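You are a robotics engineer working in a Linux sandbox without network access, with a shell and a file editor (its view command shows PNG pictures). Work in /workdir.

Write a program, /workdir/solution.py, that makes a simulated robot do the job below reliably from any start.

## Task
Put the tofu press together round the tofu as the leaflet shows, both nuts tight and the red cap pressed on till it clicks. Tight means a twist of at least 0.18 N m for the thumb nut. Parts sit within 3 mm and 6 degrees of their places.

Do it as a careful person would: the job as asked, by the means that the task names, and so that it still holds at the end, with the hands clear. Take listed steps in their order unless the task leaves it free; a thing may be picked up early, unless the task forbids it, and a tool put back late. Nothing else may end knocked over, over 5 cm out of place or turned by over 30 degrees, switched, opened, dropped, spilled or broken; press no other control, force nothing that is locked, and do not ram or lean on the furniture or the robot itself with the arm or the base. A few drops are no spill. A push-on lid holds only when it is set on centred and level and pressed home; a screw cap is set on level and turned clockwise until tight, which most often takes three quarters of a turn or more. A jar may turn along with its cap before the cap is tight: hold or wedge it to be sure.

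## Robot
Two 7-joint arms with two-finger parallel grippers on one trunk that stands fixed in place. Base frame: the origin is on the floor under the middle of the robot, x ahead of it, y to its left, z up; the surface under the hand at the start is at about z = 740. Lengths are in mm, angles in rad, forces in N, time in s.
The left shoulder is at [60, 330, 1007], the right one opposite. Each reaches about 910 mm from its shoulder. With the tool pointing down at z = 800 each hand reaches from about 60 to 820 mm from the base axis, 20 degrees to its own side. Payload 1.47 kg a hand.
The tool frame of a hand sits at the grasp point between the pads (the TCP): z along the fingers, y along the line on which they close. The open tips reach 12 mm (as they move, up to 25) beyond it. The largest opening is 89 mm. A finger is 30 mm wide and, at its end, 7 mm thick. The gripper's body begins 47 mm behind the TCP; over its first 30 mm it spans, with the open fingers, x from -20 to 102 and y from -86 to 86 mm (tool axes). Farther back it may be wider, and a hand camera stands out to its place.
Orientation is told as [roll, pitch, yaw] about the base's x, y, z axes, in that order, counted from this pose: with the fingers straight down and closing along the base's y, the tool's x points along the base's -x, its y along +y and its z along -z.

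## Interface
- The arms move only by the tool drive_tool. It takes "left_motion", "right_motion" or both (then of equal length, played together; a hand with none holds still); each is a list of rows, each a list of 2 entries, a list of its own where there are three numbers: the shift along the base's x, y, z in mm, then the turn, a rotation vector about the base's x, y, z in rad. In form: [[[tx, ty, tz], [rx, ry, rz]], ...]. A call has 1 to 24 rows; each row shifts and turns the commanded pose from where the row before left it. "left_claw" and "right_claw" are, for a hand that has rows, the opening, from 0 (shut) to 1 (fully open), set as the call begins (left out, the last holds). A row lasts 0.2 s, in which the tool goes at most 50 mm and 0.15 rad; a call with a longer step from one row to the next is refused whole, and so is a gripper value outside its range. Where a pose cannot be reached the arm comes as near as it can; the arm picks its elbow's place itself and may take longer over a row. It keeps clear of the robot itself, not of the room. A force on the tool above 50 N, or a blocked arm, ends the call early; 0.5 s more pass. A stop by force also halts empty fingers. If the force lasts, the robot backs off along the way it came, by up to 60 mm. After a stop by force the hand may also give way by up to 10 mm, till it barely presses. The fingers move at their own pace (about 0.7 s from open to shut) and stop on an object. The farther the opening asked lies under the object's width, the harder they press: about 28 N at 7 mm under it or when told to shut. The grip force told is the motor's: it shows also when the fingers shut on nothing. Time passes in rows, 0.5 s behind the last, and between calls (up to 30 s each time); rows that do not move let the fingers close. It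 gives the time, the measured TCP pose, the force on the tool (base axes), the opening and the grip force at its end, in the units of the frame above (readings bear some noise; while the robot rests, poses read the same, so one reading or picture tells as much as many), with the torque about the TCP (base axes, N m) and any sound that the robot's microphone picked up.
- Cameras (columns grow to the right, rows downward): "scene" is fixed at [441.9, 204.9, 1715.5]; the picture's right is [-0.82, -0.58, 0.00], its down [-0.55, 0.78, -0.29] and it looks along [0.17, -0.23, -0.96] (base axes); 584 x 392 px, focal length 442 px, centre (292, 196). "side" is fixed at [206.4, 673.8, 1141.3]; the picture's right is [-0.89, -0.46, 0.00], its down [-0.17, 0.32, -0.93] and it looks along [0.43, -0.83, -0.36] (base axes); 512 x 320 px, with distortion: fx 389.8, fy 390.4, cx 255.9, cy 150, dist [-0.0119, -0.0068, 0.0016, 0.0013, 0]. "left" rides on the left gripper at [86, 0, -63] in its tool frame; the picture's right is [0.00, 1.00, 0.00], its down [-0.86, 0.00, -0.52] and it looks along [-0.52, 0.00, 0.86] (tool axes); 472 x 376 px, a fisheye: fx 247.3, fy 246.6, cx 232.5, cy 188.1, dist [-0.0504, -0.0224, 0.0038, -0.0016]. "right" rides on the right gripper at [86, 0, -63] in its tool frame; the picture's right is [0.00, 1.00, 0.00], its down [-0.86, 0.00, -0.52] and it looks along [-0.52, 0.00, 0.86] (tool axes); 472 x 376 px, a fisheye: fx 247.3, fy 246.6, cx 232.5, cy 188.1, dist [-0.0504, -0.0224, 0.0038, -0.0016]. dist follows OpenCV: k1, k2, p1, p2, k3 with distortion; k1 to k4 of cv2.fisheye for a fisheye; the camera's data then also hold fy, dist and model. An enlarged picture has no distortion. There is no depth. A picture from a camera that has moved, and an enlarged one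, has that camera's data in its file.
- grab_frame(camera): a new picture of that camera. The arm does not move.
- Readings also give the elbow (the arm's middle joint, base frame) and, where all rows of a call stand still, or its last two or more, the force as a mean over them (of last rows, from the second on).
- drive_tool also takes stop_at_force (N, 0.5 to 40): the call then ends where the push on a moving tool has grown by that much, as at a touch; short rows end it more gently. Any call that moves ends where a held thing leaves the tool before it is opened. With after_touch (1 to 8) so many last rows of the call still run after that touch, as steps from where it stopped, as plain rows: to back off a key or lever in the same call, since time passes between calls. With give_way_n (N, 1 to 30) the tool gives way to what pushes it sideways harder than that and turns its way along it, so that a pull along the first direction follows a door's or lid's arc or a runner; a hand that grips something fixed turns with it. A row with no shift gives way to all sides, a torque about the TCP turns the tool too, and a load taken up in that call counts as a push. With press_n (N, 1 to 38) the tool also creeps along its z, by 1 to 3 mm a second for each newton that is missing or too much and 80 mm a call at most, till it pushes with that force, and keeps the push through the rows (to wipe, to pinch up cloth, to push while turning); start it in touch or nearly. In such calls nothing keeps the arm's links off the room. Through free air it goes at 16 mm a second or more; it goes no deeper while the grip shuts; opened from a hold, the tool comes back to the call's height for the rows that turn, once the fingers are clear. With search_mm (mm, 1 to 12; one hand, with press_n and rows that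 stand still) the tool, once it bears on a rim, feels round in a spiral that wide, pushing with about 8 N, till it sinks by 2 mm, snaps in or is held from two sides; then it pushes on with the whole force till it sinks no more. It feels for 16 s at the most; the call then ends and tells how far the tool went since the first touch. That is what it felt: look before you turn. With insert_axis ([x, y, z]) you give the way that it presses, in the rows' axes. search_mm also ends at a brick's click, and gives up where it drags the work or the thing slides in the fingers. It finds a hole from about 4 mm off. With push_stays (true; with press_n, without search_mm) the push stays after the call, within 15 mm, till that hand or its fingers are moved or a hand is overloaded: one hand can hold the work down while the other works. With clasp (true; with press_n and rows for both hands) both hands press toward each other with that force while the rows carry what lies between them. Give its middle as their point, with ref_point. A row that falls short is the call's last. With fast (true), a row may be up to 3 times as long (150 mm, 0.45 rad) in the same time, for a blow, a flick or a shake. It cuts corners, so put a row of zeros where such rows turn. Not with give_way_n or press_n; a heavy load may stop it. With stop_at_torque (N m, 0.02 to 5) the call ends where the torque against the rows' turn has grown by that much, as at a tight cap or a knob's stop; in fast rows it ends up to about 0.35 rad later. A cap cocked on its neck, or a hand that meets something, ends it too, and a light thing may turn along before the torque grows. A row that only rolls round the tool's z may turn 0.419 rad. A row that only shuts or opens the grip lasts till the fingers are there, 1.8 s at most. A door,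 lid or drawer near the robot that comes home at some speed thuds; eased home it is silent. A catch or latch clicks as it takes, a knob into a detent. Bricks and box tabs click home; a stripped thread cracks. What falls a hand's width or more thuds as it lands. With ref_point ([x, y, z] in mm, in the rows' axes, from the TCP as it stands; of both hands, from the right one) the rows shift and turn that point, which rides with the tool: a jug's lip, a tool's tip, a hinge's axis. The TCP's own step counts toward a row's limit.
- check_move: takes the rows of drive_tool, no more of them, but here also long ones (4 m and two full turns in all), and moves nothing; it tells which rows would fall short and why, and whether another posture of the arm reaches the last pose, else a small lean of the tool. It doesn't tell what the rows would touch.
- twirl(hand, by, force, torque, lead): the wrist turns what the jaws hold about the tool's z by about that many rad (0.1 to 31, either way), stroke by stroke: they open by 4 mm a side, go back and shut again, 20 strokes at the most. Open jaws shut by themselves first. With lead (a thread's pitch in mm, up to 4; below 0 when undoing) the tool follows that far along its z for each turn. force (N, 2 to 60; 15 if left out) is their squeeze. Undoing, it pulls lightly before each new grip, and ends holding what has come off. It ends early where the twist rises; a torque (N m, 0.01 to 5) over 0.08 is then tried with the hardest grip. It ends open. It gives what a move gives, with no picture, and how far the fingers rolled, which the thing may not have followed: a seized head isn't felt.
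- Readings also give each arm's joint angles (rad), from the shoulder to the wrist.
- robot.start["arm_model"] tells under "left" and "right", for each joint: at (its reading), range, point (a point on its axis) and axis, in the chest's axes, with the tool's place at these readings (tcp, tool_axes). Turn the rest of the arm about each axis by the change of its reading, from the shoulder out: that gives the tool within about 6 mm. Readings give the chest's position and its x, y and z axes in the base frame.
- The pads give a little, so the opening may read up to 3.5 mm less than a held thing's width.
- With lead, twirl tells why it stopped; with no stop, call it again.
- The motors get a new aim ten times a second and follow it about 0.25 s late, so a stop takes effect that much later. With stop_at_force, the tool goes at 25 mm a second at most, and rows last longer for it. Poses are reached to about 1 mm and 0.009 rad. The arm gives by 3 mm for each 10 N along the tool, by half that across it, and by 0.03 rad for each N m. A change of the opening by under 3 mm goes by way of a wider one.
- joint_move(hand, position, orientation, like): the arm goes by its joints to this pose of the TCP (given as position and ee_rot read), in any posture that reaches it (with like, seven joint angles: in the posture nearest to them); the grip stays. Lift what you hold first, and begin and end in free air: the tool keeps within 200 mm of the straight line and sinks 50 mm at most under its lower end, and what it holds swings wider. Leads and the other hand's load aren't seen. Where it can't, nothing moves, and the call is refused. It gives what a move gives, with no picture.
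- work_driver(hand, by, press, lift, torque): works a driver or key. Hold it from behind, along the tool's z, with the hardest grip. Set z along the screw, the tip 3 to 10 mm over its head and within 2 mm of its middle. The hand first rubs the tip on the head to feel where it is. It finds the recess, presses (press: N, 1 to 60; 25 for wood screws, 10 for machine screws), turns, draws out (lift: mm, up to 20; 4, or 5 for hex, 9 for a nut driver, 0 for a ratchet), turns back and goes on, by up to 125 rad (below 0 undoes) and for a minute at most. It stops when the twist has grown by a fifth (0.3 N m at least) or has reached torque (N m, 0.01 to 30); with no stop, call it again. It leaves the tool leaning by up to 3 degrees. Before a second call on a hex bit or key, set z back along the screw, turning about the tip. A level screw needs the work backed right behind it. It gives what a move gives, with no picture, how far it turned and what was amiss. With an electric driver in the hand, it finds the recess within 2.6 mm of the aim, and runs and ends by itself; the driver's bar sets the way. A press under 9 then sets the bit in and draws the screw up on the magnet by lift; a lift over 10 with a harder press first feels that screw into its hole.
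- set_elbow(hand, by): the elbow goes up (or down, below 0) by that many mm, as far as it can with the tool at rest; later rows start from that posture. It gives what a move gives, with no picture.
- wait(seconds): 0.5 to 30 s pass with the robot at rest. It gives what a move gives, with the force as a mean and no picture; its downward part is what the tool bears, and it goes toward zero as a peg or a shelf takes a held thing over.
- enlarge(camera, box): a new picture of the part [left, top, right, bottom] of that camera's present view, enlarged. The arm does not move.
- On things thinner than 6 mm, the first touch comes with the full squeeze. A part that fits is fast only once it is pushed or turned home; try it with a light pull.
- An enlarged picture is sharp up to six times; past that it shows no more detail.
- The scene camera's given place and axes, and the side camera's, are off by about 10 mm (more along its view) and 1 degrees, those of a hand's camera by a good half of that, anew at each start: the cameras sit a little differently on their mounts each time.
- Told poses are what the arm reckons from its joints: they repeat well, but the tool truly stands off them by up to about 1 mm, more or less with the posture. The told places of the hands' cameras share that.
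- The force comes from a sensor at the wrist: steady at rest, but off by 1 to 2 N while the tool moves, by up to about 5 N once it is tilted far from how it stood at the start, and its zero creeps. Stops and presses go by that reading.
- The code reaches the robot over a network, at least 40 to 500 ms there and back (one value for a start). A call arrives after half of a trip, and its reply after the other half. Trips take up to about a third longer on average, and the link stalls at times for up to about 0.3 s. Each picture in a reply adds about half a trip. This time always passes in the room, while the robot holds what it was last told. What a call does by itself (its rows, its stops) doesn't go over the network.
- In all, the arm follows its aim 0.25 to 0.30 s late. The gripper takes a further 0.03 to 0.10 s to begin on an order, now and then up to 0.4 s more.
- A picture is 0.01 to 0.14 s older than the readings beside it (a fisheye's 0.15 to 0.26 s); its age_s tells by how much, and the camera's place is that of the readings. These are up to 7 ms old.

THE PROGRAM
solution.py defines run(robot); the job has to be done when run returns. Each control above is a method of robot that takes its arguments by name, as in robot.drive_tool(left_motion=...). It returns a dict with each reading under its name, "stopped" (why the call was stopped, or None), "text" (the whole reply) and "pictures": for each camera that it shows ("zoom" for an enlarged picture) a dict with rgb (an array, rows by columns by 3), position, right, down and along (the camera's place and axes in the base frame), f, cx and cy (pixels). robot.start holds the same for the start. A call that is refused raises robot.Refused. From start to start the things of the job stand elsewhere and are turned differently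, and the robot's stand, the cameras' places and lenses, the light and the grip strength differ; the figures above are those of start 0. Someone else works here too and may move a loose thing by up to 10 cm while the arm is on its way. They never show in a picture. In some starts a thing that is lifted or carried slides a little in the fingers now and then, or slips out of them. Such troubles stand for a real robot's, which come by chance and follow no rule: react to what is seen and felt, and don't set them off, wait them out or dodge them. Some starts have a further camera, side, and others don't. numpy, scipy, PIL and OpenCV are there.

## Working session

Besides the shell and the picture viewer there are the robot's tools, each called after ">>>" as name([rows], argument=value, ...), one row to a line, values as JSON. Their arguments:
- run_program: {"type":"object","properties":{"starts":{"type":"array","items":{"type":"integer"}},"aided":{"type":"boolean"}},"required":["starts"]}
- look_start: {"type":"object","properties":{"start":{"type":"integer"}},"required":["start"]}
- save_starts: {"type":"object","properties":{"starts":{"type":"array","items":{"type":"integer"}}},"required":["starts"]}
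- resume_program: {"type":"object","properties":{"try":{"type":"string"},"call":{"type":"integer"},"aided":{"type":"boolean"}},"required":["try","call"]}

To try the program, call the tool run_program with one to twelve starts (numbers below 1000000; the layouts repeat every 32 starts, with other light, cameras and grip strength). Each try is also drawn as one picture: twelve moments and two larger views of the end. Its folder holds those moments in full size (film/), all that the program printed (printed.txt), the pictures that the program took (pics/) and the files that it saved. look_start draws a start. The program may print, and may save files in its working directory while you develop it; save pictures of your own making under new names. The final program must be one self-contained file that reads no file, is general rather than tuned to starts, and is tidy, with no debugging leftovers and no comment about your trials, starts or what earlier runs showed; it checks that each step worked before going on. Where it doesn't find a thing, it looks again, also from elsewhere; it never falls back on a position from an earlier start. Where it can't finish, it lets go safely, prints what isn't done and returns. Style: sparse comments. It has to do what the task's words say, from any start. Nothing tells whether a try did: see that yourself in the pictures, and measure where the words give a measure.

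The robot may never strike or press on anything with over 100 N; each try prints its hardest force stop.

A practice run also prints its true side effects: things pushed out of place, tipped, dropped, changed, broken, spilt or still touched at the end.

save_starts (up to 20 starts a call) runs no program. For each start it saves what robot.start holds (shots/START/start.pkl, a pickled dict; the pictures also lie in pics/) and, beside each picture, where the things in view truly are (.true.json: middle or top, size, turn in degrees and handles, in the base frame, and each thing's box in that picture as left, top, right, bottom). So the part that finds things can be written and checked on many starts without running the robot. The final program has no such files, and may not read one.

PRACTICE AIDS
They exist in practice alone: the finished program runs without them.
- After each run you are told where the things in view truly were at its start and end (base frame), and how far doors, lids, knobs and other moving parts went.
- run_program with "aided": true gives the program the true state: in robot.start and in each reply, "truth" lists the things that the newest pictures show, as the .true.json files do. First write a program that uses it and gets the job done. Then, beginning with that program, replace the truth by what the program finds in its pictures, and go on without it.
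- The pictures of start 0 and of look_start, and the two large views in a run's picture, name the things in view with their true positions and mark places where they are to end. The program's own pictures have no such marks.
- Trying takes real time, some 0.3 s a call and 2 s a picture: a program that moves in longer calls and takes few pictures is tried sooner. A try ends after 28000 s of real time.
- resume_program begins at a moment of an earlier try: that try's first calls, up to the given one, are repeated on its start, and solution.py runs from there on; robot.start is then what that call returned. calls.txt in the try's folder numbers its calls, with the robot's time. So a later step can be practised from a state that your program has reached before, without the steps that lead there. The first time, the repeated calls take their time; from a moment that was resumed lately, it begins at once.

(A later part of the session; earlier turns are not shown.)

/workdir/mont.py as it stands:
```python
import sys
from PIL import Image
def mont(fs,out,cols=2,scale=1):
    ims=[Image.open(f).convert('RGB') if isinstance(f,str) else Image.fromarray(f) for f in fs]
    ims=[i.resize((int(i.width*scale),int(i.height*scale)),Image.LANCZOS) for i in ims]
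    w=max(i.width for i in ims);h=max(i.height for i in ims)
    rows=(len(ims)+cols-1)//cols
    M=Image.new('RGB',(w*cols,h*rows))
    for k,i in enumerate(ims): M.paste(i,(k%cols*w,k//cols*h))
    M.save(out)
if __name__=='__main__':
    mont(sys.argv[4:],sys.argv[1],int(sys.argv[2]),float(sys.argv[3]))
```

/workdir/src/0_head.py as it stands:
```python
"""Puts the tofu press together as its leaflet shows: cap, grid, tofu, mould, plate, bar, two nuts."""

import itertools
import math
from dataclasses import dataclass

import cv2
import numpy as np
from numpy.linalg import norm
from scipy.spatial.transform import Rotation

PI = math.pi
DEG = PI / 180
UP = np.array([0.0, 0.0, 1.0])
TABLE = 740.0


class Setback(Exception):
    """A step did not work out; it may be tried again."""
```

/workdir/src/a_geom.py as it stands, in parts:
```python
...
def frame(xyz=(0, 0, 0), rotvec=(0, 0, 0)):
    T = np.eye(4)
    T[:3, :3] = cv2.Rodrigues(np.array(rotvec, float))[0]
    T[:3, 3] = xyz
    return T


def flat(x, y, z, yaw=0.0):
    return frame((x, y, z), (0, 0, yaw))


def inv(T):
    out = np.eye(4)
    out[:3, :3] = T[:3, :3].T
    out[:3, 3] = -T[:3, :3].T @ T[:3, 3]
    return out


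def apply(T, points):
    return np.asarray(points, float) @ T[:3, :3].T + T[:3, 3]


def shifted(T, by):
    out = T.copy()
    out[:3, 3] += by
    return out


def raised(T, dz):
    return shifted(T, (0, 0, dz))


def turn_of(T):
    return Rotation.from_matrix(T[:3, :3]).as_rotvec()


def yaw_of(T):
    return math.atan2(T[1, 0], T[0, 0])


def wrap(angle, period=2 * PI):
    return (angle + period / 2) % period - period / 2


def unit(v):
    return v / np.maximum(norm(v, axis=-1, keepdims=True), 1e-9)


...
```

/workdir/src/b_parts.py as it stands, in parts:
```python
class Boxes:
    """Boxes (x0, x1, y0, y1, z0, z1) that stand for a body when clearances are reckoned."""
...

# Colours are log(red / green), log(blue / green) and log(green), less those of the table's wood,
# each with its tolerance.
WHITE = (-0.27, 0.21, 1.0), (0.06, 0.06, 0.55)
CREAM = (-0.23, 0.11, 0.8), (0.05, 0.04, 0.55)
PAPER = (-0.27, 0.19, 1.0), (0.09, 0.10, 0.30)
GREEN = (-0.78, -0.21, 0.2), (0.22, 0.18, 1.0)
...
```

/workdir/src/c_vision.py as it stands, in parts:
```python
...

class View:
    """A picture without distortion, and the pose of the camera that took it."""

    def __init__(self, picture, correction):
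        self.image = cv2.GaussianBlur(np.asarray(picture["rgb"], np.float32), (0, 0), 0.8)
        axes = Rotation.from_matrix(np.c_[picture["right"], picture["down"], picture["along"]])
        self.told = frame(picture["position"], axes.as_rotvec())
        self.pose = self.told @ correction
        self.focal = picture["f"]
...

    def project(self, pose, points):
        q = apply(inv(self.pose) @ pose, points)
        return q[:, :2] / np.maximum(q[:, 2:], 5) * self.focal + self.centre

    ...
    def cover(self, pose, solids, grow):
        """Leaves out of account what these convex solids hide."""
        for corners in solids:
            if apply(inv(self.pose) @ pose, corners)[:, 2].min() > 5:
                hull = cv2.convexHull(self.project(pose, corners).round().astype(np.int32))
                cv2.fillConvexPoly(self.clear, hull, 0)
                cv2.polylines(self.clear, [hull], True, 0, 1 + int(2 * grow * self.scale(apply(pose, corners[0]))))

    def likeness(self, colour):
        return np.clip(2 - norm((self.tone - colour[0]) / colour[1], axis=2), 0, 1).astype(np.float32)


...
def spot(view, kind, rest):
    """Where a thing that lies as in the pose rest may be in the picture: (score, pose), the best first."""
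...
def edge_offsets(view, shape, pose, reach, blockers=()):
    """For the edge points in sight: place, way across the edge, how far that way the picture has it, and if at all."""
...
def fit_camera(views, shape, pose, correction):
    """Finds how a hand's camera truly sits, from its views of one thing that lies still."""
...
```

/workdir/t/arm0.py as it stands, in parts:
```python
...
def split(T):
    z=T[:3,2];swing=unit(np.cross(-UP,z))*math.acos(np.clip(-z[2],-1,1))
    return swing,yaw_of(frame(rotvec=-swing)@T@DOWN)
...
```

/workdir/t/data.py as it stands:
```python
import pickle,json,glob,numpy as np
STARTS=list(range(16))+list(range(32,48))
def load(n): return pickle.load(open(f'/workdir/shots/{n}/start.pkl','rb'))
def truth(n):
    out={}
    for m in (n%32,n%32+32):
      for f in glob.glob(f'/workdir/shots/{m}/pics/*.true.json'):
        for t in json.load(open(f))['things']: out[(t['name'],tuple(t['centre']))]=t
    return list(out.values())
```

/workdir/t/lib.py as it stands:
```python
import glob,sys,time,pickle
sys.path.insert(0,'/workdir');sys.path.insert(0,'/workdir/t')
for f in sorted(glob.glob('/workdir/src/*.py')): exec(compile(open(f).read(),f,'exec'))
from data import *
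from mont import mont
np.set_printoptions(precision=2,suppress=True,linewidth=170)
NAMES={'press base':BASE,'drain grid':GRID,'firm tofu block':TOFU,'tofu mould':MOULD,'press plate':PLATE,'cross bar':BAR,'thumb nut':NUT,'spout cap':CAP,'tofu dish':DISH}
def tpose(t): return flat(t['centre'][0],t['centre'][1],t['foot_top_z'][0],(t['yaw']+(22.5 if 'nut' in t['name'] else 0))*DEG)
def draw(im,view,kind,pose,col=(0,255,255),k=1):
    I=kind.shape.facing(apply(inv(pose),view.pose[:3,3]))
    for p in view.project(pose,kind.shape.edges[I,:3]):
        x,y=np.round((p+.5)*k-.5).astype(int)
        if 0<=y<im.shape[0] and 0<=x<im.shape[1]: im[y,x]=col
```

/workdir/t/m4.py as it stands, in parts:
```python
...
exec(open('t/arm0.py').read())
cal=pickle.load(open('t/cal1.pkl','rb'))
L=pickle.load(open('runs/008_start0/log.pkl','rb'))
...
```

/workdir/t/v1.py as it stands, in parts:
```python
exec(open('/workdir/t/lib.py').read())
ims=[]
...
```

```bash
cd /workdir; sed -i 's/^import itertools/import functools\nimport itertools/' src/0_head.py; cat > src/d_arm.py <<'E'


# ---------------------------------------------------------------- the arms

DOWN = np.diag([-1.0, 1.0, -1.0, 1.0])
STILL = (0, 0, 0), (0, 0, 0)
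WIDEST = 88.9
STRETCH = 641.0     # from shoulder to wrist, with some in reserve


def tip(width):
    """How far the fingers reach beyond the TCP at this opening."""
    return math.sqrt(55 ** 2 - (width / 2 - 9) ** 2) - 30


@functools.lru_cache(None)
def hand_bodies(width):
    """The fingers, and the rest of the hand."""
    end, inner = tip(width), width / 2
    finger = [(-16, 16, inner, inner + thick, end - back, end - front)
              for thick, front, back in ((7, 0, 18), (14, 18, 40), (24, 40, 62))]
    knuckle = 60 + 0.3 * width
    return (Boxes(*finger, *((x0, x1, -y1, -y0, z0, z1) for x0, x1, y0, y1, z0, z1 in finger)),
            Boxes((-8, 8, -knuckle, knuckle, end - 100, end - 62), (-26, 26, -52, 52, -85, -47),
                  (-38, 38, -52, 52, -150, -85), (-56, -30, -17, 17, -122, -78), (74, 110, -17, 17, -96, -57),
                  (30, 80, -7, 7, -130, -85), (-48, 48, -48, 48, -290, -150)))


def swing_and_yaw(pose):
    axis = pose[:3, 2]
    swing = unit(np.cross(-UP, axis)) * math.acos(np.clip(-axis[2], -1, 1))
    return swing, yaw_of(frame(rotvec=-swing) @ pose @ DOWN)


def tool_pose(position, yaw, swing=(0, 0, 0)):
    return frame(position, swing) @ flat(0, 0, 0, yaw) @ DOWN


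def rows_between(poses):
    return [(b[:3, 3] - a[:3, 3], turn_of(b @ inv(a))) for a, b in zip(poses, poses[1:])]


class Arm:
    def __init__(self, robot, name):
        self.robot, self.name = robot, name
        self.side = 1 if name == "left" else -1
        self.shoulder = np.add(robot.start["chest position"], robot.start["arm_model"][name]["point"][0])
        self.correction, self.calibrated = np.eye(4), False
        self.load = self.held = None    # the thing in the fingers, and its pose in the tool's frame
        self.read(robot.start)

    def read(self, reply):
        def own(key):
            return np.array(reply[f"{self.name}_{key}"], float)
        self.pose = frame(own("position"), Rotation.from_euler("xyz", own("ee_rot")).as_rotvec()) @ DOWN
        self.force, self.twist, self.elbow = own("wrist_force"), own("moment")[2], own("elbow")
        self.width, self.last_joint = float(own("width")), own("joint angles")[6]

    def bearing(self, point):
        return math.atan2(point[1] - self.shoulder[1], point[0] - self.shoulder[0])

    def winding(self, pose):
        """Roughly how far the last joint is from its lower stop at this pose."""
        return self.side * (swing_and_yaw(pose)[1] - self.bearing(pose[:3, 3])) % (2 * PI)

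    def upright(self, position, winding):
        return tool_pose(position, self.bearing(position) + self.side * winding)

    def wrist(self, pose):
        flange, axis = apply(pose, (0, 0, -247)), pose[:3, 2]
        inward = self.shoulder - flange
        return flange + 76 * unit(inward - axis * (inward @ axis))

    def slack(self, pose):
        return STRETCH - norm(self.wrist(pose) - self.shoulder)

    def reaches(self, pose, lift=0.0):
        return min(self.slack(pose), self.slack(raised(pose, lift))) > 0 and 0.3 < self.winding(pose) < 5.8

    def drawn_in(self, pose):
        for _ in range(100):
            if self.slack(pose) > 0:
                break
            pose = shifted(pose, 3 * unit((self.shoulder - pose[:3, 3]) * (1, 1, 0)))
        return pose

    def course(self, goal, start=None):
        """Poses on the straight way to the goal, turning the way that the last joint allows."""
        winding = self.winding(self.pose if start is None else start)
        if start is None:
            start, winding = self.pose, self.last_joint + PI + wrap(winding - self.last_joint - PI)
        a, b = (np.r_[pose[:3, 3], self.bearing(pose[:3, 3]) + self.side * wound, swing_and_yaw(pose)[0]]
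                for pose, wound in ((start, winding), (goal, self.winding(goal))))
        count = max(norm((b - a)[:3]) / 35, norm((b - a)[3:]) / 0.135)
        return [tool_pose(v[:3], v[3], v[4:]) for v in np.linspace(a, b, int(count) + 2)]

    def can_pass(self, *poses):
        way = [self.pose]
        for start, goal in zip((None, *poses), poses):
            way += self.course(goal, start)[:0:-10][::-1]
        try:
            reply = self.robot.check_move(**{f"{self.name}_motion": np.array(rows_between(way)).tolist()})
        except self.robot.Refused:
            return False
        return not any("fall short" in key for key in reply)

    def drive(self, rows, **options):
        reply = self.robot.drive_tool(**{f"{self.name}_motion": np.array(rows, float).tolist()}, **options)
        self.read(reply)
        stopped = reply["stopped"]
        if stopped and ("left the tool" in stopped or not any(key.startswith("stop_at") for key in options)):
            raise Setback(f"the {self.name} hand was stopped: {stopped.split(';')[0]}")
        return reply

    def follow(self, poses, rest=0):
        rows = []
        for shift, turn in rows_between([self.pose, *poses]):
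            count = int(max(norm(shift) / 49, norm(turn) / 0.149)) + 1
            rows += [(shift / count, turn / count)] * count
        rows += [STILL] * rest
        for first in range(0, len(rows), 24):
            self.drive(rows[first:first + 24])

    def trim(self, goal, within=0.4):
        self.follow([goal], rest=2)
        for _ in range(5):
            (shift, turn), = rows_between([self.pose, goal])
            if norm(shift[:2]) < within and norm(turn) < within / 100:
                return
            self.drive([(0.7 * np.clip(shift, -20, 20), 0.7 * np.clip(turn, -0.1, 0.1)), STILL, STILL])
        if norm(goal[:3, 3] - self.pose[:3, 3]) > 2.5:
            raise Setback(f"the {self.name} hand falls short of its aim")

    def feel(self, shift, force, step=1.0):
        """Goes that far, or till it meets this force."""
        count = int(norm(shift) / step) + 1
        for first in range(0, count, 24):
            reply = self.drive([(shift / count, (0, 0, 0))] * min(24, count - first), stop_at_force=force)
            if reply["stopped"]:
                break
        return reply

    def grip(self, width):
        self.drive([STILL], **{f"{self.name}_claw": float(np.clip(width / WIDEST, 0, 1))})

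    def rise(self, height):
        self.follow([self.drawn_in(raised(self.pose, dz)) for dz in np.linspace(0, height, int(height / 30) + 2)[1:]])

    def mask(self, view, own):
        """Leaves this arm out of account in a picture."""
        fingers, rest = hand_bodies(round(self.width))
        view.cover(self.pose, fingers.corners, 1.5 if own and self.calibrated else 8)
        if not own:
            view.cover(self.pose, rest.corners, 8)
            cube = np.array(list(itertools.product((-50, 50), repeat=3)))
            joints = self.shoulder, self.elbow, self.wrist(self.pose), apply(self.pose, (0, 0, -247))
            view.cover(np.eye(4), [np.vstack([a + cube, b + cube]) for a, b in zip(joints, joints[1:])], 8)
E
cat > t/v2.py <<'E'
exec(open('/workdir/t/lib.py').read())
LL={r:pickle.load(open(f'/workdir/runs/00{r}_start0/log.pkl','rb')) for r in (4,5,6,8,9)}
class R: start=load(0)
arms={n:Arm(R,n) for n in('left','right')}
def mk(l):
    a=arms[l['cam']];v=View(l['pic'],a.correction)
    a.read(l['state']);a.mask(v,True);return v
B={}
for n,L in(('left',LL[4]),('right',LL[5])):
    a=arms[n];vs=[]
    for l in [l for l in L if l['tag']=='base']:
        v=mk(l);t0=time.time()
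        s,p=spot(v,BASE,flat(0,0,TABLE))[0]
        qs=[fit(v,BASE.shape,p@flat(0,0,0,t),8) for t in(0,PI)]
        q,p=max(qs,key=lambda i:i[0]);vs.append(v)
        if len(vs)==1:P=p
        P,a.correction=fit_camera(vs,BASE.shape,P,a.correction)
        print(n,round(s,2),[round(q,2) for q,_ in qs],p[:3,3],P[:3,3],a.correction[:3,3],turn_of(a.correction)*1000,round(v.grain,1),round(time.time()-t0,1))
    a.calibrated=True;B[n]=P
print(pickle.load(open('t/cal1.pkl','rb')))
for l in LL[5]:
    if l['tag'] in NAMES:
        k=NAMES[l['tag']];v=mk(l);F=spot(v,k,flat(0,0,TABLE+4*(k is TOFU)))
        if not F:print(k.name,'none');continue
        q,p=fit(v,k.shape,F[0][1]);o={GRID:PLATE,PLATE:GRID}.get(k)
        print(k.name,round(F[0][0],2),F[0][1][:2,3],round(q,2),p[:2,3],round(wrap(yaw_of(p),k.period)/DEG,1),o and round(fit(v,o.shape,spot(v,o,flat(0,0,TABLE))[0][1])[0],2))
ims=[]
for l in LL[6]+LL[8]+LL[9][:4]:
    v=mk(l);a=arms[l['cam']]
    t=min((t for t in l['truth'] if l['tag'] in t['name']),key=lambda t:norm(t['centre']-a.pose[:3,3]));k=NAMES[t['name']]
    q,p=fit(v,k.shape,shifted(tpose(t),(1,1,1)),4,(6,1,6,.02,.1,.02),a.pose)
    qb,pb=fit(v,BASE.shape,shifted(B[a.name],(2,-2,0)),4,blockers=[(k.shape,p)])
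    print(k.name,round(q,2),p[:3,3]-tpose(t)[:3,3],(inv(a.pose)@p)[:3,3],p[:2,2]/DEG,'base',round(qb,2),pb[:2,3],round(yaw_of(pb)/DEG,2),len(edge_offsets(v,BASE.shape,pb,1,[(k.shape,p)])[0]))
    im=l['pic']['rgb'].copy();im[v.clear==0,2]=120;draw(im,v,k,p);draw(im,v,BASE,pb,(255,0,255));ims.append(im)
mont(ims[:12],'t/a.png',4);mont(ims[12:],'t/b.png',4)
E
python3 t/v2.py
```

```text
left 0.75 [np.float64(0.59), np.float64(0.96)] [650.2  -22.92 740.  ] [649.98 -24.8  740.  ] [ 0.29  0.56 -0.87] [ 2.3  -7.86 -5.03] 5.2 0.3
left 0.79 [np.float64(0.58), np.float64(0.89)] [644.43 -23.03 740.  ] [647.41 -25.32 740.  ] [-0.37 -1.63 -2.12] [ 2.4  -7.45 -4.83] 5.9 0.3Traceback (most recent call last):
  File "/workdir/t/v2.py", line 13, in <module>
    s,p=spot(v,BASE,flat(0,0,TABLE))[0]
        ~~~~~~~~~~~~~~~~~~~~~~~~~~~~^^^
IndexError: list index out of range
```

View /workdir/t/a.png

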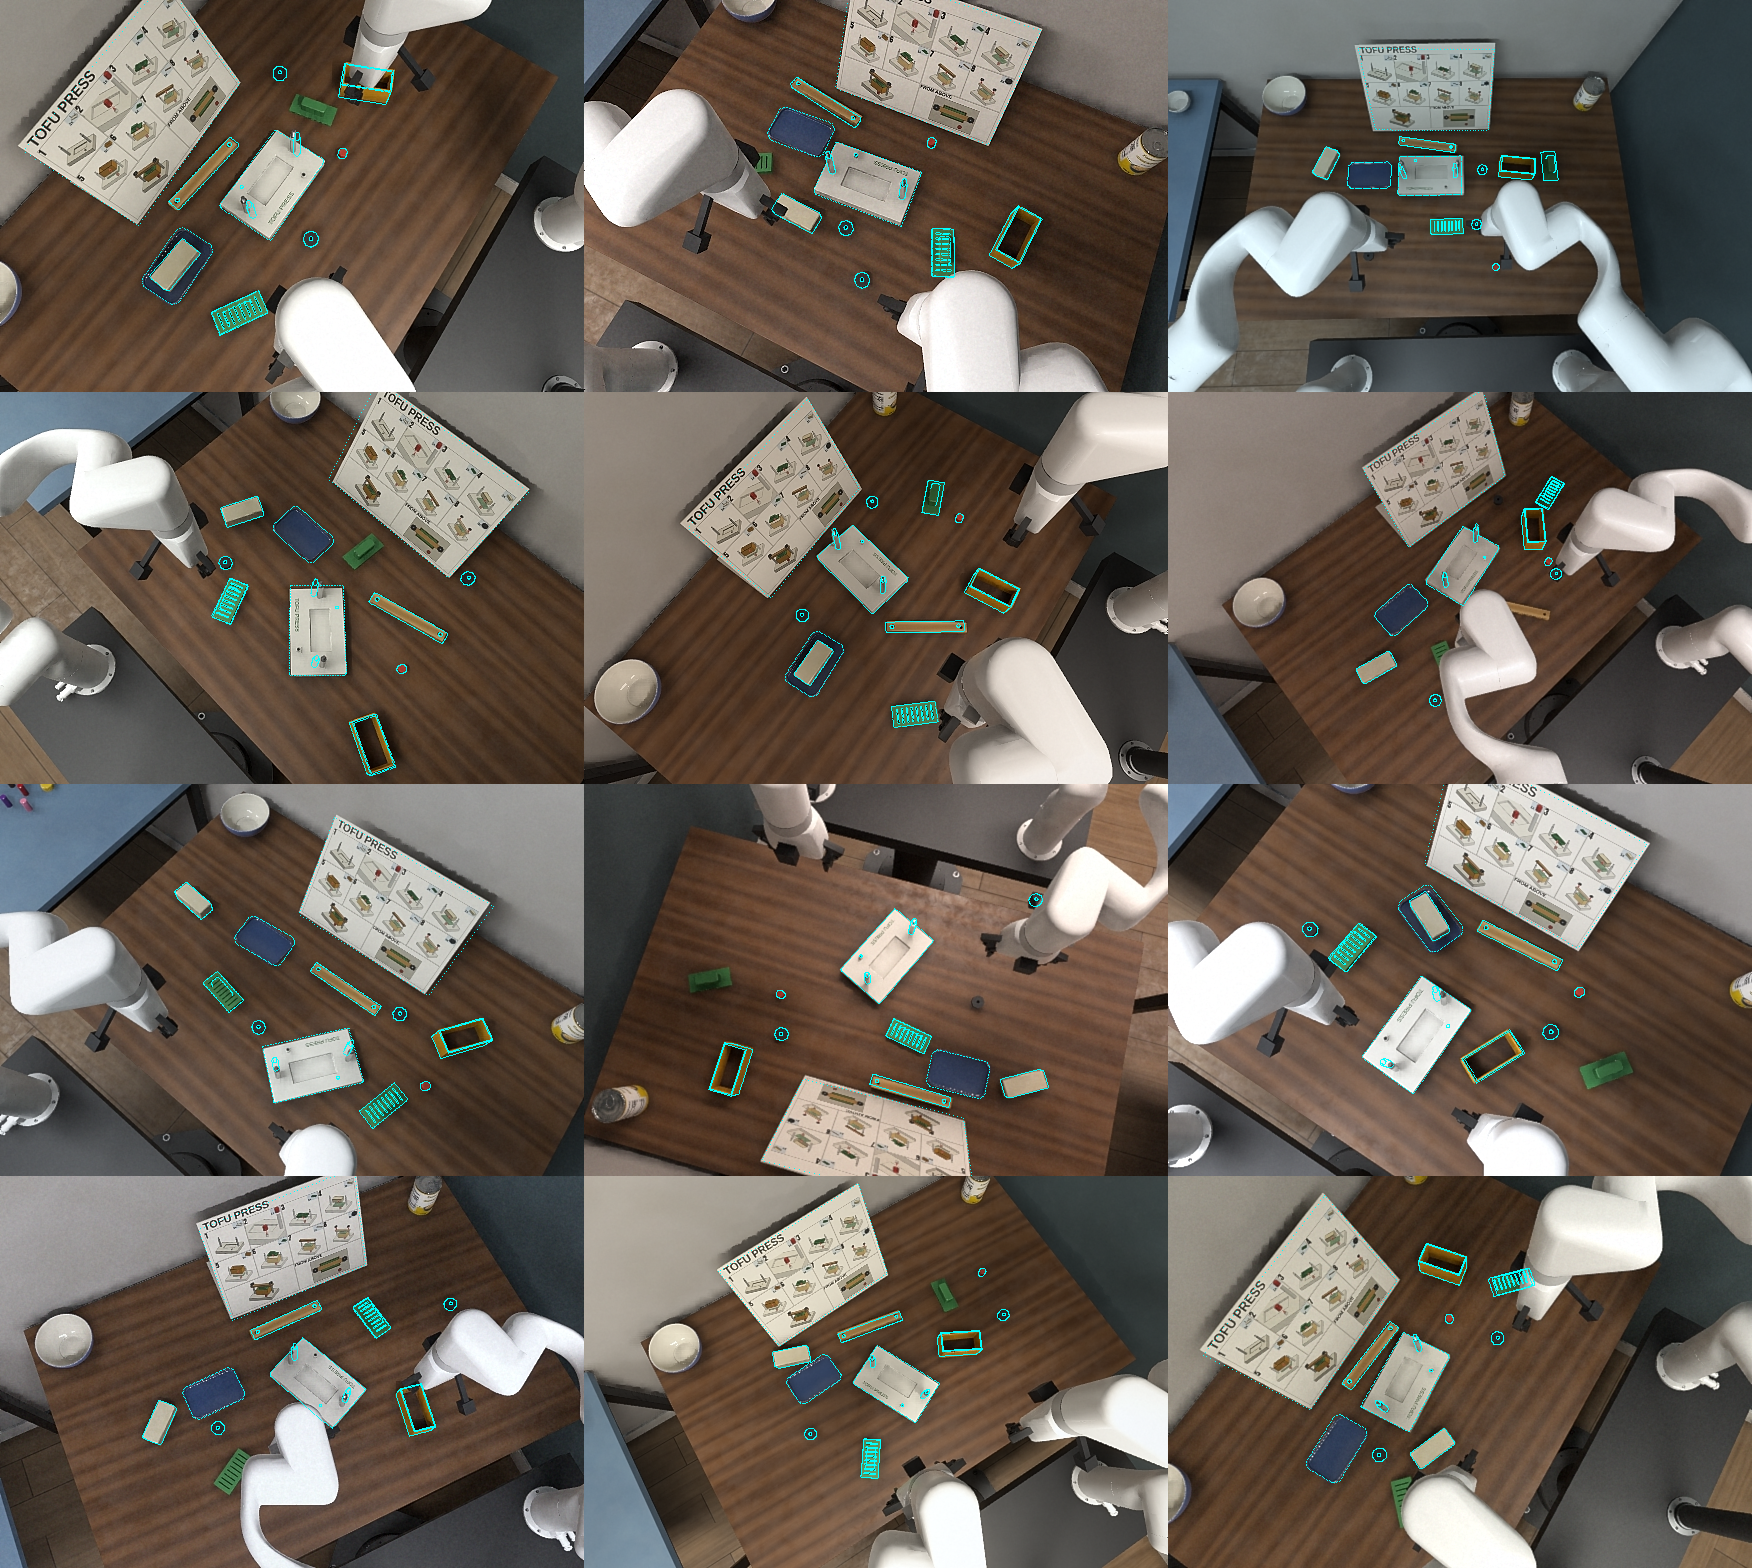

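```bash
cd /workdir; cat > t/v3.py <<'E'
exec(open('/workdir/t/lib.py').read())
LL={r:pickle.load(open(f'/workdir/runs/00{r}_start0/log.pkl','rb')) for r in (4,5)}
ims=[];ms=[]
for l in [l for l in LL[4]+LL[5] if l['tag']=='base']:
    v=View(l['pic'],np.eye(4));log=np.log(v.image[0,0]+6);wood=np.array([log[0]-log[1],log[2]-log[1],log[1]])-v.tone[0,0]
    u=v.project(flat(645,-30,740,-PI/2),[(0,50,30),(-80,-30,30)]).astype(int).clip(0,471)
    print(l['cam'],wood,v.tone[u[:,1],u[:,0]].ravel(),v.image[u[0,1],u[0,0]])
    ims.append(l['pic']['rgb']);ms.append(np.dstack([(v.likeness(WHITE)*255).astype(np.uint8)]*3))
mont(ims[:8]+ms[:8],'t/a.png',8,.45)
E
python3 t/v3.py
```

```text
left [ 0.33 -0.32  4.07] [-0.27  0.22  0.92 -0.28  0.23  1.04] [151.18 141.78 128.13]
left [ 0.31 -0.28  4.13] [-0.26  0.17  0.87 -0.25  0.2   0.98] [150.1  142.48 126.91]
left [ 0.23 -0.18  4.26] [-0.17  0.09  0.72 -0.18  0.09  0.77] [148.38 139.65 127.04]
left [ 0.24 -0.19  4.33] [-0.18  0.08  0.61 -0.19  0.11  0.75] [142.71 133.33 118.98]
left [ 0.28 -0.24  4.15] [-0.21  0.14  0.82 -0.23  0.16  0.92] [148.43 137.62 124.36]
left [ 0.34 -0.33  4.04] [-0.27  0.21  0.8  -0.27  0.24  0.99] [129.   119.84 106.59]
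left [ 0.3  -0.26  4.08] [-0.24  0.17  0.84 -0.25  0.18  0.94] [139.49 131.04 118.38]
left [ 0.32 -0.3   4.03] [-0.26  0.21  0.91 -0.27  0.2   0.9 ] [141.79 132.99 120.43]
right [ 0.31 -0.29  4.09] [-0.28  0.24  1.07 -0.28  0.24  1.11] [172.98 167.8  159.19]
right [ 0.32 -0.3   3.99] [-0.29  0.25  1.11 -0.28  0.25  1.16] [161.99 157.85 149.24]
right [ 0.32 -0.31  4.  ] [-0.29  0.26  1.2  -0.29  0.26  1.26] [179.71 175.01 165.45]
right [ 0.3  -0.28  4.15] [-0.27  0.22  1.08 -0.28  0.23  1.11] [185.54 180.36 170.42]
right [ 0.31 -0.29  4.02] [-0.28  0.23  1.17 -0.28  0.24  1.23] [177.22 172.93 163.02]
right [ 0.31 -0.3   3.99] [-0.27  0.23  0.8  -0.28  0.25  1.21] [119.58 114.29 105.73]
right [ 0.29 -0.27  4.13] [-0.26  0.21  1.02 -0.26  0.22  1.15] [172.6  167.08 157.26]
right [ 0.29 -0.27  4.  ] [-0.27  0.22  1.06 -0.27  0.22  1.17] [154.34 150.55 141.76]
```

View /workdir/t/a.png

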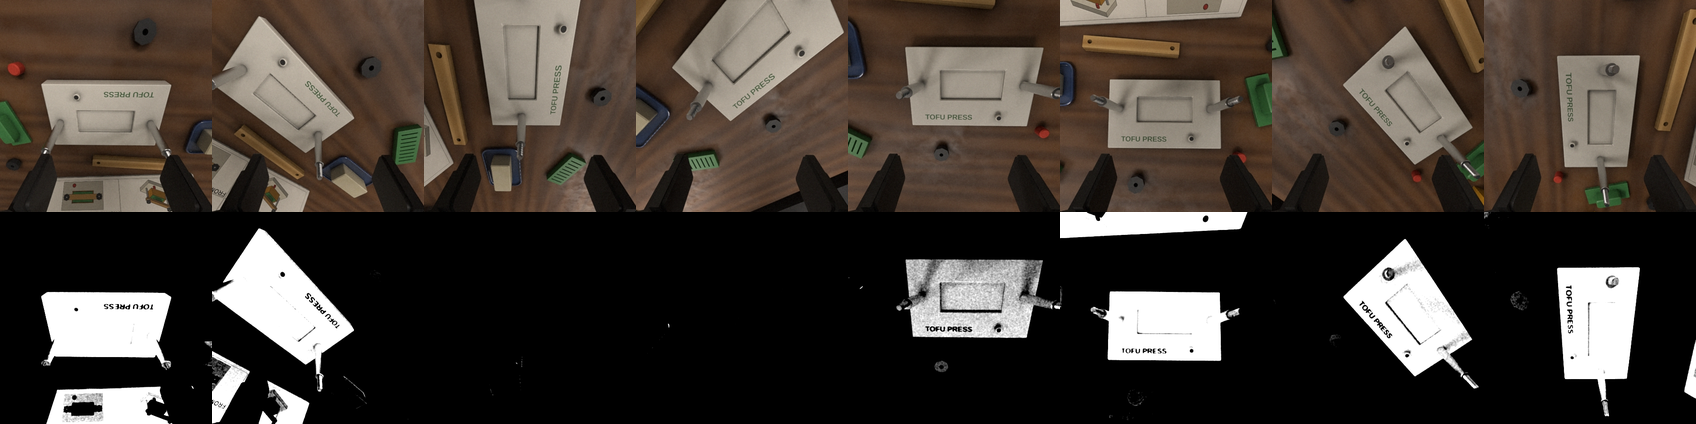

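```bash
cd /workdir; python3 - <<'E'
s=open('/workdir/src/c_vision.py').read()
a=s.index('class View:');b=s.index('    def project(')
s=s[:a]+'''def tones(image):
    log = np.log(np.asarray(image, np.float32) + 6)
    return np.dstack([log[..., 0] - log[..., 1], log[..., 2] - log[..., 1], log[..., 1]])


def usual_tone(tone, near, spread):
    alike = tone[norm((tone - near)[..., :2], axis=2) < spread]
    return np.median(alike, axis=0) if len(alike) else np.array(near)


class Camera:
    def __init__(self, robot, name, box=(0, 0, 1, 1)):
        self.robot, self.name = robot, name
        first = robot.start["pictures"][name]["rgb"]
        self.size = np.tile(first.shape[1::-1], 2)
        self.box = self.size * box
        self.wood = usual_tone(tones(first), usual_tone(tones(first), WOOD, 0.2), 0.1)
        self.correction, self.calibrated = np.eye(4), False

    def look(self, box=None):
        box = np.clip(self.box if box is None else box, 0, self.size).astype(int).tolist()
        return View(self.robot.enlarge(camera=self.name, box=box)["pictures"]["zoom"], self)


class View:
    """A picture without distortion, and the pose of the camera that took it."""

    def __init__(self, picture, camera):
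        self.image = cv2.GaussianBlur(np.asarray(picture["rgb"], np.float32), (0, 0), 0.8)
        axes = Rotation.from_matrix(np.c_[picture["right"], picture["down"], picture["along"]])
        self.told = frame(picture["position"], axes.as_rotvec())
        self.pose = self.told @ camera.correction
        self.focal = picture["f"]
        self.centre = np.array([picture["cx"], picture["cy"]]) - 0.5
        self.clear = np.pad(np.ones(np.array(self.image.shape[:2]) - 4, np.uint8), 2)
        self.grain = 2 + 1.5 * np.median(norm(self.image[:, 2:] - self.image[:, :-2], axis=2))
        tone = tones(self.image)
        self.tone = tone - np.r_[camera.wood[:2], usual_tone(tone, camera.wood, 0.15)[2]].astype(np.float32)

'''+s[b:]
open('/workdir/src/c_vision.py','w').write(s)
s=open('/workdir/src/b_parts.py').read()
s=s.replace('''# Colours are log(red / green), log(blue / green) and log(green), less those of the table's wood,
# each with its tolerance.
WHITE = (-0.27, 0.21, 1.0), (0.06, 0.06, 0.55)
CREAM = (-0.23, 0.11, 0.8), (0.05, 0.04, 0.55)
''','''# A tone is log(red / green), log(blue / green), log(green).
# A colour is a tone less that of the table's wood, with its tolerance.
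WOOD = 0.29, -0.29, 4.2
WHITE = (-0.27, 0.21, 1.0), (0.08, 0.08, 0.45)
CREAM = (-0.23, 0.11, 0.8), (0.06, 0.06, 0.45)
''')
open('/workdir/src/b_parts.py','w').write(s)
s=open('/workdir/src/d_arm.py').read()
s=s.replace("self.correction, self.calibrated = np.eye(4), False","self.camera = Camera(robot, name, (0.2, 0.21, 0.8, 0.91))").replace("own and self.calibrated","own and self.camera.calibrated")
open('/workdir/src/d_arm.py','w').write(s)
s=open('/workdir/t/v2.py').read()
s=s.replace("View(l['pic'],a.correction)","View(l['pic'],a.camera)").replace("a.correction","a.camera.correction").replace("a.calibrated","a.camera.calibrated")
open('/workdir/t/v2.py','w').write(s)
E
cat > t/v3.py <<'E'
exec(open('/workdir/t/lib.py').read())
for n in STARTS:
    class R: start=load(n)
    out=[]
    for c in('scene','left','right'):
        cam=Camera(R,c);t=[t for t in json.load(open(f'shots/{n}/pics/000_{c}.true.json'))['things'] if t['name']=='press base' and 'box' in t]
        if t:
            l,tp,r,b=np.maximum(t[0]['box'],0);T=tones(R.start['pictures'][c]['rgb'])[tp:b,l:r]-cam.wood;T=T[T[...,2]>.5]
            out.append(f"{c} {cam.wood} {np.median(T,0) if len(T) else ''}")
    print(n,*out)
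E
python3 t/v3.py; python3 t/v2.py
```

```text
0 scene [ 0.3  -0.31  4.22] [-0.28  0.24  1.1 ] left [ 0.34 -0.32  4.22] [-0.28  0.24  1.01] right [ 0.32 -0.31  3.93] [-0.29  0.25  1.12]
1 scene [ 0.32 -0.28  4.16] [-0.27  0.22  1.01] left [ 0.36 -0.32  4.11] [-0.29  0.24  0.89] right [ 0.36 -0.31  4.14] [-0.28  0.24  0.95]
2 scene [ 0.2  -0.24  4.04] [-0.27  0.22  1.01] left [ 0.32 -0.29  4.38] [-0.28  0.23  0.84] right [ 0.27 -0.27  4.41] [-0.28  0.23  0.95]
3 scene [ 0.29 -0.3   4.16] [-0.28  0.24  1.16] left [ 0.3  -0.3   4.17] [-0.29  0.24  1.05] right [ 0.3  -0.29  3.81] [-0.28  0.24  1.27]
4 scene [ 0.35 -0.34  4.04] [-0.29  0.24  1.  ] left [ 0.28 -0.32  4.08] [-0.28  0.24  0.91] right [ 0.3  -0.3   4.08] [-0.28  0.23  0.97]
5 scene [ 0.35 -0.31  4.06] [-0.28  0.23  0.99] left [ 0.36 -0.33  4.14] [-0.29  0.24  0.9 ] right [ 0.34 -0.31  3.99] [-0.28  0.24  1.01]
6 scene [ 0.27 -0.26  4.17] [-0.28  0.24  1.2 ] left [ 0.3  -0.29  4.26] [-0.28  0.24  1.06] right [ 0.29 -0.29  4.23] [-0.28  0.24  1.11]
7 scene [ 0.34 -0.27  4.29] [-0.26  0.2   1.14] left [ 0.33 -0.29  4.3 ] [-0.29  0.24  1.09] right [ 0.35 -0.3   4.22] [-0.3   0.25  1.14]
8 scene [ 0.28 -0.24  4.28] [-0.28  0.23  1.2 ] left [ 0.29 -0.25  4.22] [-0.28  0.23  1.06] right [ 0.32 -0.28  4.36] [-0.28  0.24  1.1 ]
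9 scene [ 0.28 -0.23  4.2 ] [-0.28  0.22  1.06] left [ 0.31 -0.25  4.33] [-0.28  0.23  0.95] right [ 0.31 -0.25  4.25] [-0.28  0.23  1.04]
10 scene [ 0.31 -0.32  4.28] [-0.28  0.24  0.97] left [ 0.33 -0.33  4.36] [-0.29  0.24  0.89] right [ 0.31 -0.34  4.16] [-0.29  0.25  0.93]
11 scene [ 0.3  -0.33  4.2 ] [-0.28  0.24  0.99] left [ 0.34 -0.35  4.26] [-0.28  0.24  0.92] right [ 0.25 -0.3   4.08] [-0.28  0.24  0.97]
12 scene [ 0.29 -0.32  4.14] [-0.28  0.24  1.14] left [ 0.28 -0.31  4.13] [-0.28  0.25  1.01] right [ 0.29 -0.31  4.2 ] [-0.28  0.24  1.06]
13 scene [ 0.27 -0.31  4.03] [-0.28  0.24  1.1 ] left [ 0.32 -0.33  4.03] [-0.28  0.24  1.  ] right [ 0.28 -0.32  4.11] [-0.28  0.24  0.96]
14 scene [ 0.3  -0.32  4.3 ] [-0.26  0.21  1.  ] left [ 0.34 -0.37  4.56] [-0.3   0.24  0.95] right [ 0.33 -0.37  4.29] [-0.29  0.25  1.09]
15 scene [ 0.34 -0.32  4.06] [-0.29  0.25  1.2 ] left [ 0.3  -0.31  4.13] [-0.29  0.25  1.1 ] right [ 0.31 -0.31  4.16] [-0.29  0.25  1.15]
32 scene [ 0.34 -0.36  4.19] [-0.28  0.24  1.11] left [ 0.39 -0.4   4.42] [-0.28  0.24  0.91] right [ 0.35 -0.4   4.32] [-0.29  0.25  0.98]
33 scene [ 0.3  -0.3   4.03] [-0.28  0.22  0.92] left [ 0.32 -0.28  4.17] [-0.28  0.24  0.84] right [ 0.33 -0.28  4.13] [-0.28  0.23  0.92]
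34 scene [ 0.29 -0.3   4.11] [-0.27  0.23  0.97] left [ 0.37 -0.34  4.29] [-0.28  0.23  0.81] right [ 0.28 -0.32  4.22] [-0.28  0.24  0.9 ]
35 scene [ 0.35 -0.33  3.97] [-0.29  0.25  1.29] left [ 0.34 -0.31  4.16] [-0.28  0.24  1.08] right [ 0.34 -0.28  4.04] [-0.29  0.24  1.2 ]
36 scene [ 0.28 -0.24  4.04] [-0.27  0.22  1.03] left [ 0.3  -0.31  3.99] [-0.28  0.24  0.91] right [ 0.35 -0.31  4.11] [-0.28  0.24  1.  ]
37 scene [ 0.33 -0.33  4.04] [-0.26  0.22  1.01] left [ 0.3  -0.33  4.13] [-0.28  0.24  0.96] right [ 0.3  -0.33  3.95] [-0.29  0.25  1.  ]
38 scene [ 0.31 -0.36  4.04] [-0.28  0.25  1.19] left [ 0.23 -0.31  4.13] [-0.28  0.24  1.09] right [ 0.34 -0.37  3.95] [-0.29  0.26  1.17]
39 scene [ 0.35 -0.34  4.13] [-0.29  0.24  1.15] left [ 0.33 -0.34  4.26] [-0.29  0.25  1.07] right [ 0.31 -0.32  4.2 ] [-0.28  0.24  1.2 ]
40 scene [ 0.29 -0.28  3.91] [-0.28  0.24  1.28] left [ 0.28 -0.26  4.22] [-0.28  0.23  1.05] right [ 0.28 -0.29  3.95] [-0.28  0.25  1.18]
41 scene [ 0.29 -0.28  4.06] [-0.28  0.23  1.06] left [ 0.3  -0.32  4.32] [-0.28  0.23  0.84] right [ 0.28 -0.27  4.25] [-0.28  0.23  0.96]
42 scene [ 0.37 -0.34  4.25] [-0.28  0.23  1.11] left [ 0.36 -0.36  4.3 ] [-0.29  0.24  0.97] right [ 0.36 -0.37  4.28] [-0.3   0.25  1.08]
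43 scene [ 0.38 -0.32  4.04] [-0.28  0.23  0.95] left [ 0.28 -0.29  4.29] [-0.28  0.23  0.84] right [ 0.32 -0.28  4.09] [-0.28  0.23  0.88]
44 scene [ 0.3  -0.32  4.13] [-0.28  0.23  1.1 ] left [ 0.34 -0.3   4.32] [-0.28  0.24  0.98] right [ 0.33 -0.29  4.23] [-0.28  0.23  1.03]
45 scene [ 0.31 -0.26  4.14] [-0.28  0.22  1.01] left [ 0.34 -0.29  4.26] [-0.28  0.24  0.87] right [ 0.28 -0.25  4.25] [-0.28  0.23  0.92]
46 scene [ 0.29 -0.27  4.16] [-0.29  0.24  1.01] left [ 0.36 -0.31  4.3 ] [-0.28  0.23  0.91] right [ 0.35 -0.31  4.09] [-0.28  0.24  0.98]
47 scene [ 0.34 -0.32  4.39] [-0.34  0.27  1.17] left [ 0.34 -0.35  4.28] [-0.3   0.26  1.06] right [ 0.35 -0.34  4.36] [-0.3   0.25  1.13]
left 0.75 [np.float64(0.59), np.float64(0.96)] [650.2  -22.92 740.  ] [649.98 -24.8  740.  ] [ 0.29  0.56 -0.87] [ 2.3  -7.86 -5.03] 5.2 0.3
left 0.78 [np.float64(0.58), np.float64(0.89)] [644.43 -23.03 740.  ] [647.41 -25.32 740.  ] [-0.37 -1.63 -2.12] [ 2.4  -7.45 -4.83] 5.9 0.3
left 0.55 [np.float64(0.55), np.float64(0.92)] [640.15 -27.14 740.  ] [647.58 -27.1  740.  ] [ 0.88 -0.91 -2.14] [  4.74 -18.98  11.6 ] 6.1 0.3
left 0.53 [np.float64(0.93), np.float64(0.5)] [639.41 -31.93 740.  ] [647.14 -27.73 740.  ] [ 0.87 -1.77 -2.33] [  3.16 -21.44  19.4 ] 5.7 0.3
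left 0.81 [np.float64(0.92), np.float64(0.55)] [642.28 -32.73 740.  ] [644.01 -31.29 740.  ] [ 4.47 -4.18 -4.22] [  4.04 -48.27  60.96] 5.2 0.4
left 0.83 [np.float64(0.66), np.float64(0.47)] [646.85 -26.28 740.  ] [645.05 -29.38 740.  ] [-5.62 -3.74 -2.98] [  1.06  -3.17 -10.89] 5.3 0.5
left 0.77 [np.float64(0.91), np.float64(0.7)] [645.09 -29.22 740.  ] [645.07 -29.34 740.  ] [-5.8  -3.8  -2.93] [  0.75  -2.42 -11.13] 5.8 0.5
left 0.78 [np.float64(0.5), np.float64(0.93)] [644.95 -29.24 740.  ] [645.05 -29.32 740.  ] [-5.8  -3.85 -2.9 ] [  0.47  -2.3  -11.22] 6.0 0.5
right 0.75 [np.float64(0.48), np.float64(0.45)] [662.05 -25.7  740.  ] [664.93 -26.98 740.  ] [ 0.25 -1.48  1.29] [-14.82  -3.95  -2.63] 4.2 0.3
right 0.89 [np.float64(0.33), np.float64(0.56)] [651.17 -35.51 740.  ] [665.2  -17.24 740.  ] [ 9.73 -7.21  3.67] [-35.11   2.8   -2.08] 4.8 0.4
right 0.62 [np.float64(0.38), np.float64(0.45)] [652.3  -41.68 740.  ] [668.06 -17.72 740.  ] [12.97 -9.45  7.05] [-51.29  -3.16  -6.95] 5.2 0.3
right 0.89 [np.float64(0.55), np.float64(0.4)] [640.38 -49.92 740.  ] [669.38 -18.97 740.  ] [14.9  -7.99  7.45] [-50.02  -5.72 -10.45] 5.2 0.4
right 0.81 [np.float64(0.52), np.float64(0.39)] [630.04 -44.21 740.  ] [669.42 -19.47 740.  ] [15.07 -7.5   7.34] [-48.56  -7.71  -6.32] 4.2 0.4
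right 0.82 [np.float64(0.66), np.float64(0.44)] [629.68 -42.51 740.  ] [669.63 -19.23 740.  ] [15.36 -7.74  7.42] [-49.86  -8.46  -6.46] 4.3 0.5
right 0.86 [np.float64(0.61), np.float64(0.35)] [627.06 -28.27 740.  ] [669.71 -19.56 740.  ] [15.59 -7.48  7.39] [-49.28 -10.27  -3.42] 5.0 0.4
right 0.79 [np.float64(0.34), np.float64(0.5)] [632.62 -17.03 740.  ] [669.71 -19.56 740.  ] [15.78 -7.43  7.33] [-49.11 -11.47  -1.94] 5.0 0.5
{'left': array([ -5.78,  -3.87,  -2.25,   0.91,  -2.05, -12.61]), 'right': array([ 3.33, -8.43,  6.54,  3.25, -9.29, -0.22])}
grid 0.83 [536.37 240.81] 0.99 [536.97 242.11] 59.9 0.39
grid 0.82 [536.46 241.31] 1.0 [537.19 242.07] 59.9 0.42
grid 0.75 [537.29 243.76] 0.99 [537.48 242.35] 59.9 0.43
grid 0.8 [537.51 243.6 ] 1.0 [537.19 242.19] 59.7 0.4
grid 0.86 [538.   241.89] 1.0 [537.17 242.05] 59.8 0.72
tofu 0.87 [706.66 242.88] 1.0 [706.74 241.25] 89.0 None
tofu 0.9 [706.6  240.99] 1.0 [707.27 241.24] 89.0 None
tofu 0.93 [708.11 241.05] 1.0 [707.36 241.55] 89.0 None
tofu 0.85 [706.91 240.89] 1.0 [707.57 241.26] 89.0 None
tofu 0.94 [707.69 240.7 ] 0.99 [707.47 241.29] 89.0 None
nut 0.78 [503.53  26.68] 0.95 [503.42  26.54] 16.0 None
nut 0.72 [503.06  27.61] 0.89 [503.31  26.73] 16.1 None
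nut none
nut 0.81 [502.89  27.27] 0.96 [502.95  27.09] 15.9 None
mould 0.54 [ 624.21 -363.53] 0.57 [ 622.68 -364.24] 24.6 None
mould 0.54 [ 619.61 -379.06] 0.56 [ 621.25 -377.82] 25.5 None
mould none
mould 0.47 [ 591.1  -363.23] 0.55 [ 592.08 -361.85] 24.8 None
mould 0.44 [ 603.7  -349.59] 0.55 [ 602.2  -349.22] 24.8 None
plate 0.91 [ 672.72 -223.81] 0.61 [ 672.45 -224.15] 13.7 0.35
plate 0.83 [ 661.97 -239.59] 0.67 [ 661.53 -239.6 ] 12.7 0.23
plate 0.89 [ 667.61 -256.52] 0.86 [ 668.38 -255.81] 13.1 0.25
plate 0.95 [ 688.13 -257.67] 0.49 [ 686.42 -259.18] 13.5 0.27
plate 0.95 [ 692.8  -237.44] 0.62 [ 692.85 -237.05] 12.8 0.25
cap 0.87 [ 572.75 -178.  ] 0.66 [ 572.48 -177.95] -5.2 None
cap 0.87 [ 569.89 -197.06] 0.61 [ 569.59 -196.87] -0.5 None
cap 0.65 [ 543.98 -196.54] 0.58 [ 544.13 -196.44] -5.2 None
cap 0.77 [ 545.1  -172.88] 0.57 [ 545.06 -173.43] -2.7 None
bar 0.51 [773.14  42.08] 0.88 [773.14  38.28] 85.5 None
bar 0.45 [776.12  26.38] 0.92 [776.35  30.05] 85.7 None
bar 0.5 [787.24  21.44] 0.81 [788.7   22.28] 86.1 None
bar 0.58 [803.53  25.48] 0.98 [803.48  24.81] 86.8 None
bar 0.7 [816.93  50.05] 0.55 [817.26  50.68] 86.5 None
cap 0.0 [1. 1. 1.] [ 1.74  0.9  30.  ] [ 0. -0.] base 0.0 [671.71 -21.56] 90.14 21
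cap 0.0 [1. 1. 1.] [ 0.51  1.58 30.1 ] [ 0. -0.] base 0.78 [673.6 -24.7] 90.73 102
cap 0.5 [ 3.76 -0.21  1.19] [-2.71  2.41 31.45] [-0.99  0.39] base 0.74 [674.38 -26.02] 90.84 95
cap 0.41 [ 1.82 -1.39  0.32] [-18.73  -0.44 163.92] [-0.21  0.73] base 0.55 [671.31 -23.21] 91.59 306
grid 1.0 [-0.15  0.8  -0.59] [-25.25   0.06  28.65] [ 0.19 -0.18] base 0.0 [647.05 -31.32] -89.97 0
grid 1.0 [ 0.87  0.89 -0.35] [-26.29  -0.62  27.52] [0.02 0.41] base 0.93 [645.37 -29.12] -90.03 222
grid 0.96 [-0.21 -1.89  4.04] [-65.93  -0.11 148.17] [0.37 2.57] base 0.89 [645.24 -29.37] -90.0 333
tofu 1.0 [ 0.09  0.94 -0.3 ] [-10.67  -0.45  35.44] [ 0.18 -0.29] base 0.0 [647.05 -31.32] -89.97 0
tofu 0.95 [ 0.94  0.44 -0.4 ] [-10.78  -0.84  35.42] [-0.09 -0.73] base 0.96 [645.48 -29.25] -90.0 206
tofu 0.95 [ 0.21  0.08 -0.54] [-39.09  -0.52 145.89] [0.25 0.45] base 0.9 [645.23 -29.27] -89.96 343
mould 0.19 [-0.84 -0.14  1.93] [-9.51 -1.04 58.  ] [3.37 1.54] base 0.0 [671.71 -21.56] 90.14 0
mould 0.31 [ 0.85 -1.05 -1.45] [-10.39  -0.27  60.97] [0.03 3.27] base 0.34 [671.16 -24.4 ] 91.31 261
mould 0.46 [2.44 3.65 5.51] [-24.99   3.57 162.74] [-0.4 -3.4] base 0.35 [671.3 -22.1] 90.52 284
plate 0.21 [-3.68 -0.15 -0.41] [-3.23 -2.02 43.2 ] [0.61 0.16] base 0.0 [671.71 -21.56] 90.14 0
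plate 0.55 [0.94 1.01 3.03] [ 2.23  0.31 39.67] [0.06 0.38] base 0.3 [670.49 -22.34] 90.58 106
plate 0.37 [0.26 1.62 5.44] [  3.93   1.   118.58] [ 0.24 -0.27] base 0.42 [671.13 -20.19] 90.99 182
bar 0.96 [ 0.83  0.85 -0.71] [-13.09   3.12  36.98] [ 0.12 -0.15] base 0.87 [644.19 -28.57] -90.07 101
bar 1.0 [ 0.25  0.31 -0.7 ] [-13.27   3.43  36.64] [0.56 0.21] base 0.91 [644.62 -29.54] -90.01 374
bar 0.99 [0.33 0.26 0.32] [-13.23   3.34  36.66] [0.39 0.17] base 0.8 [644.69 -29.71] -90.09 166
bar 0.76 [1.3  1.41 5.31] [-13.6   -0.39  34.74] [-0.09  1.58] base 1.0 [645.16 -29.21] -90.01 132
bar 0.66 [1.69 1.33 7.11] [-15.06  -0.63  38.78] [-0.29  1.12] base 1.0 [644.86 -29.38] -90.02 131
bar 0.94 [ 0.09  1.05 -0.05] [-12.91   3.12  36.48] [0.56 0.28] base 0.91 [644.97 -29.22] -90.0 116
bar 0.87 [-0.47  1.07  1.96] [-14.48  -0.01  37.81] [0.66 0.69] base 0.93 [645.23 -29.39] -90.04 164
bar 0.97 [-0.18  0.8  -0.74] [-26.55  17.54  71.97] [0.73 0.28] base 0.95 [644.89 -29.16] -89.99 189
nut 0.84 [0.58 0.55 0.45] [ 0.07 -0.45 30.45] [-0.    0.15] base 0.0 [647.05 -31.32] -89.97 0
```

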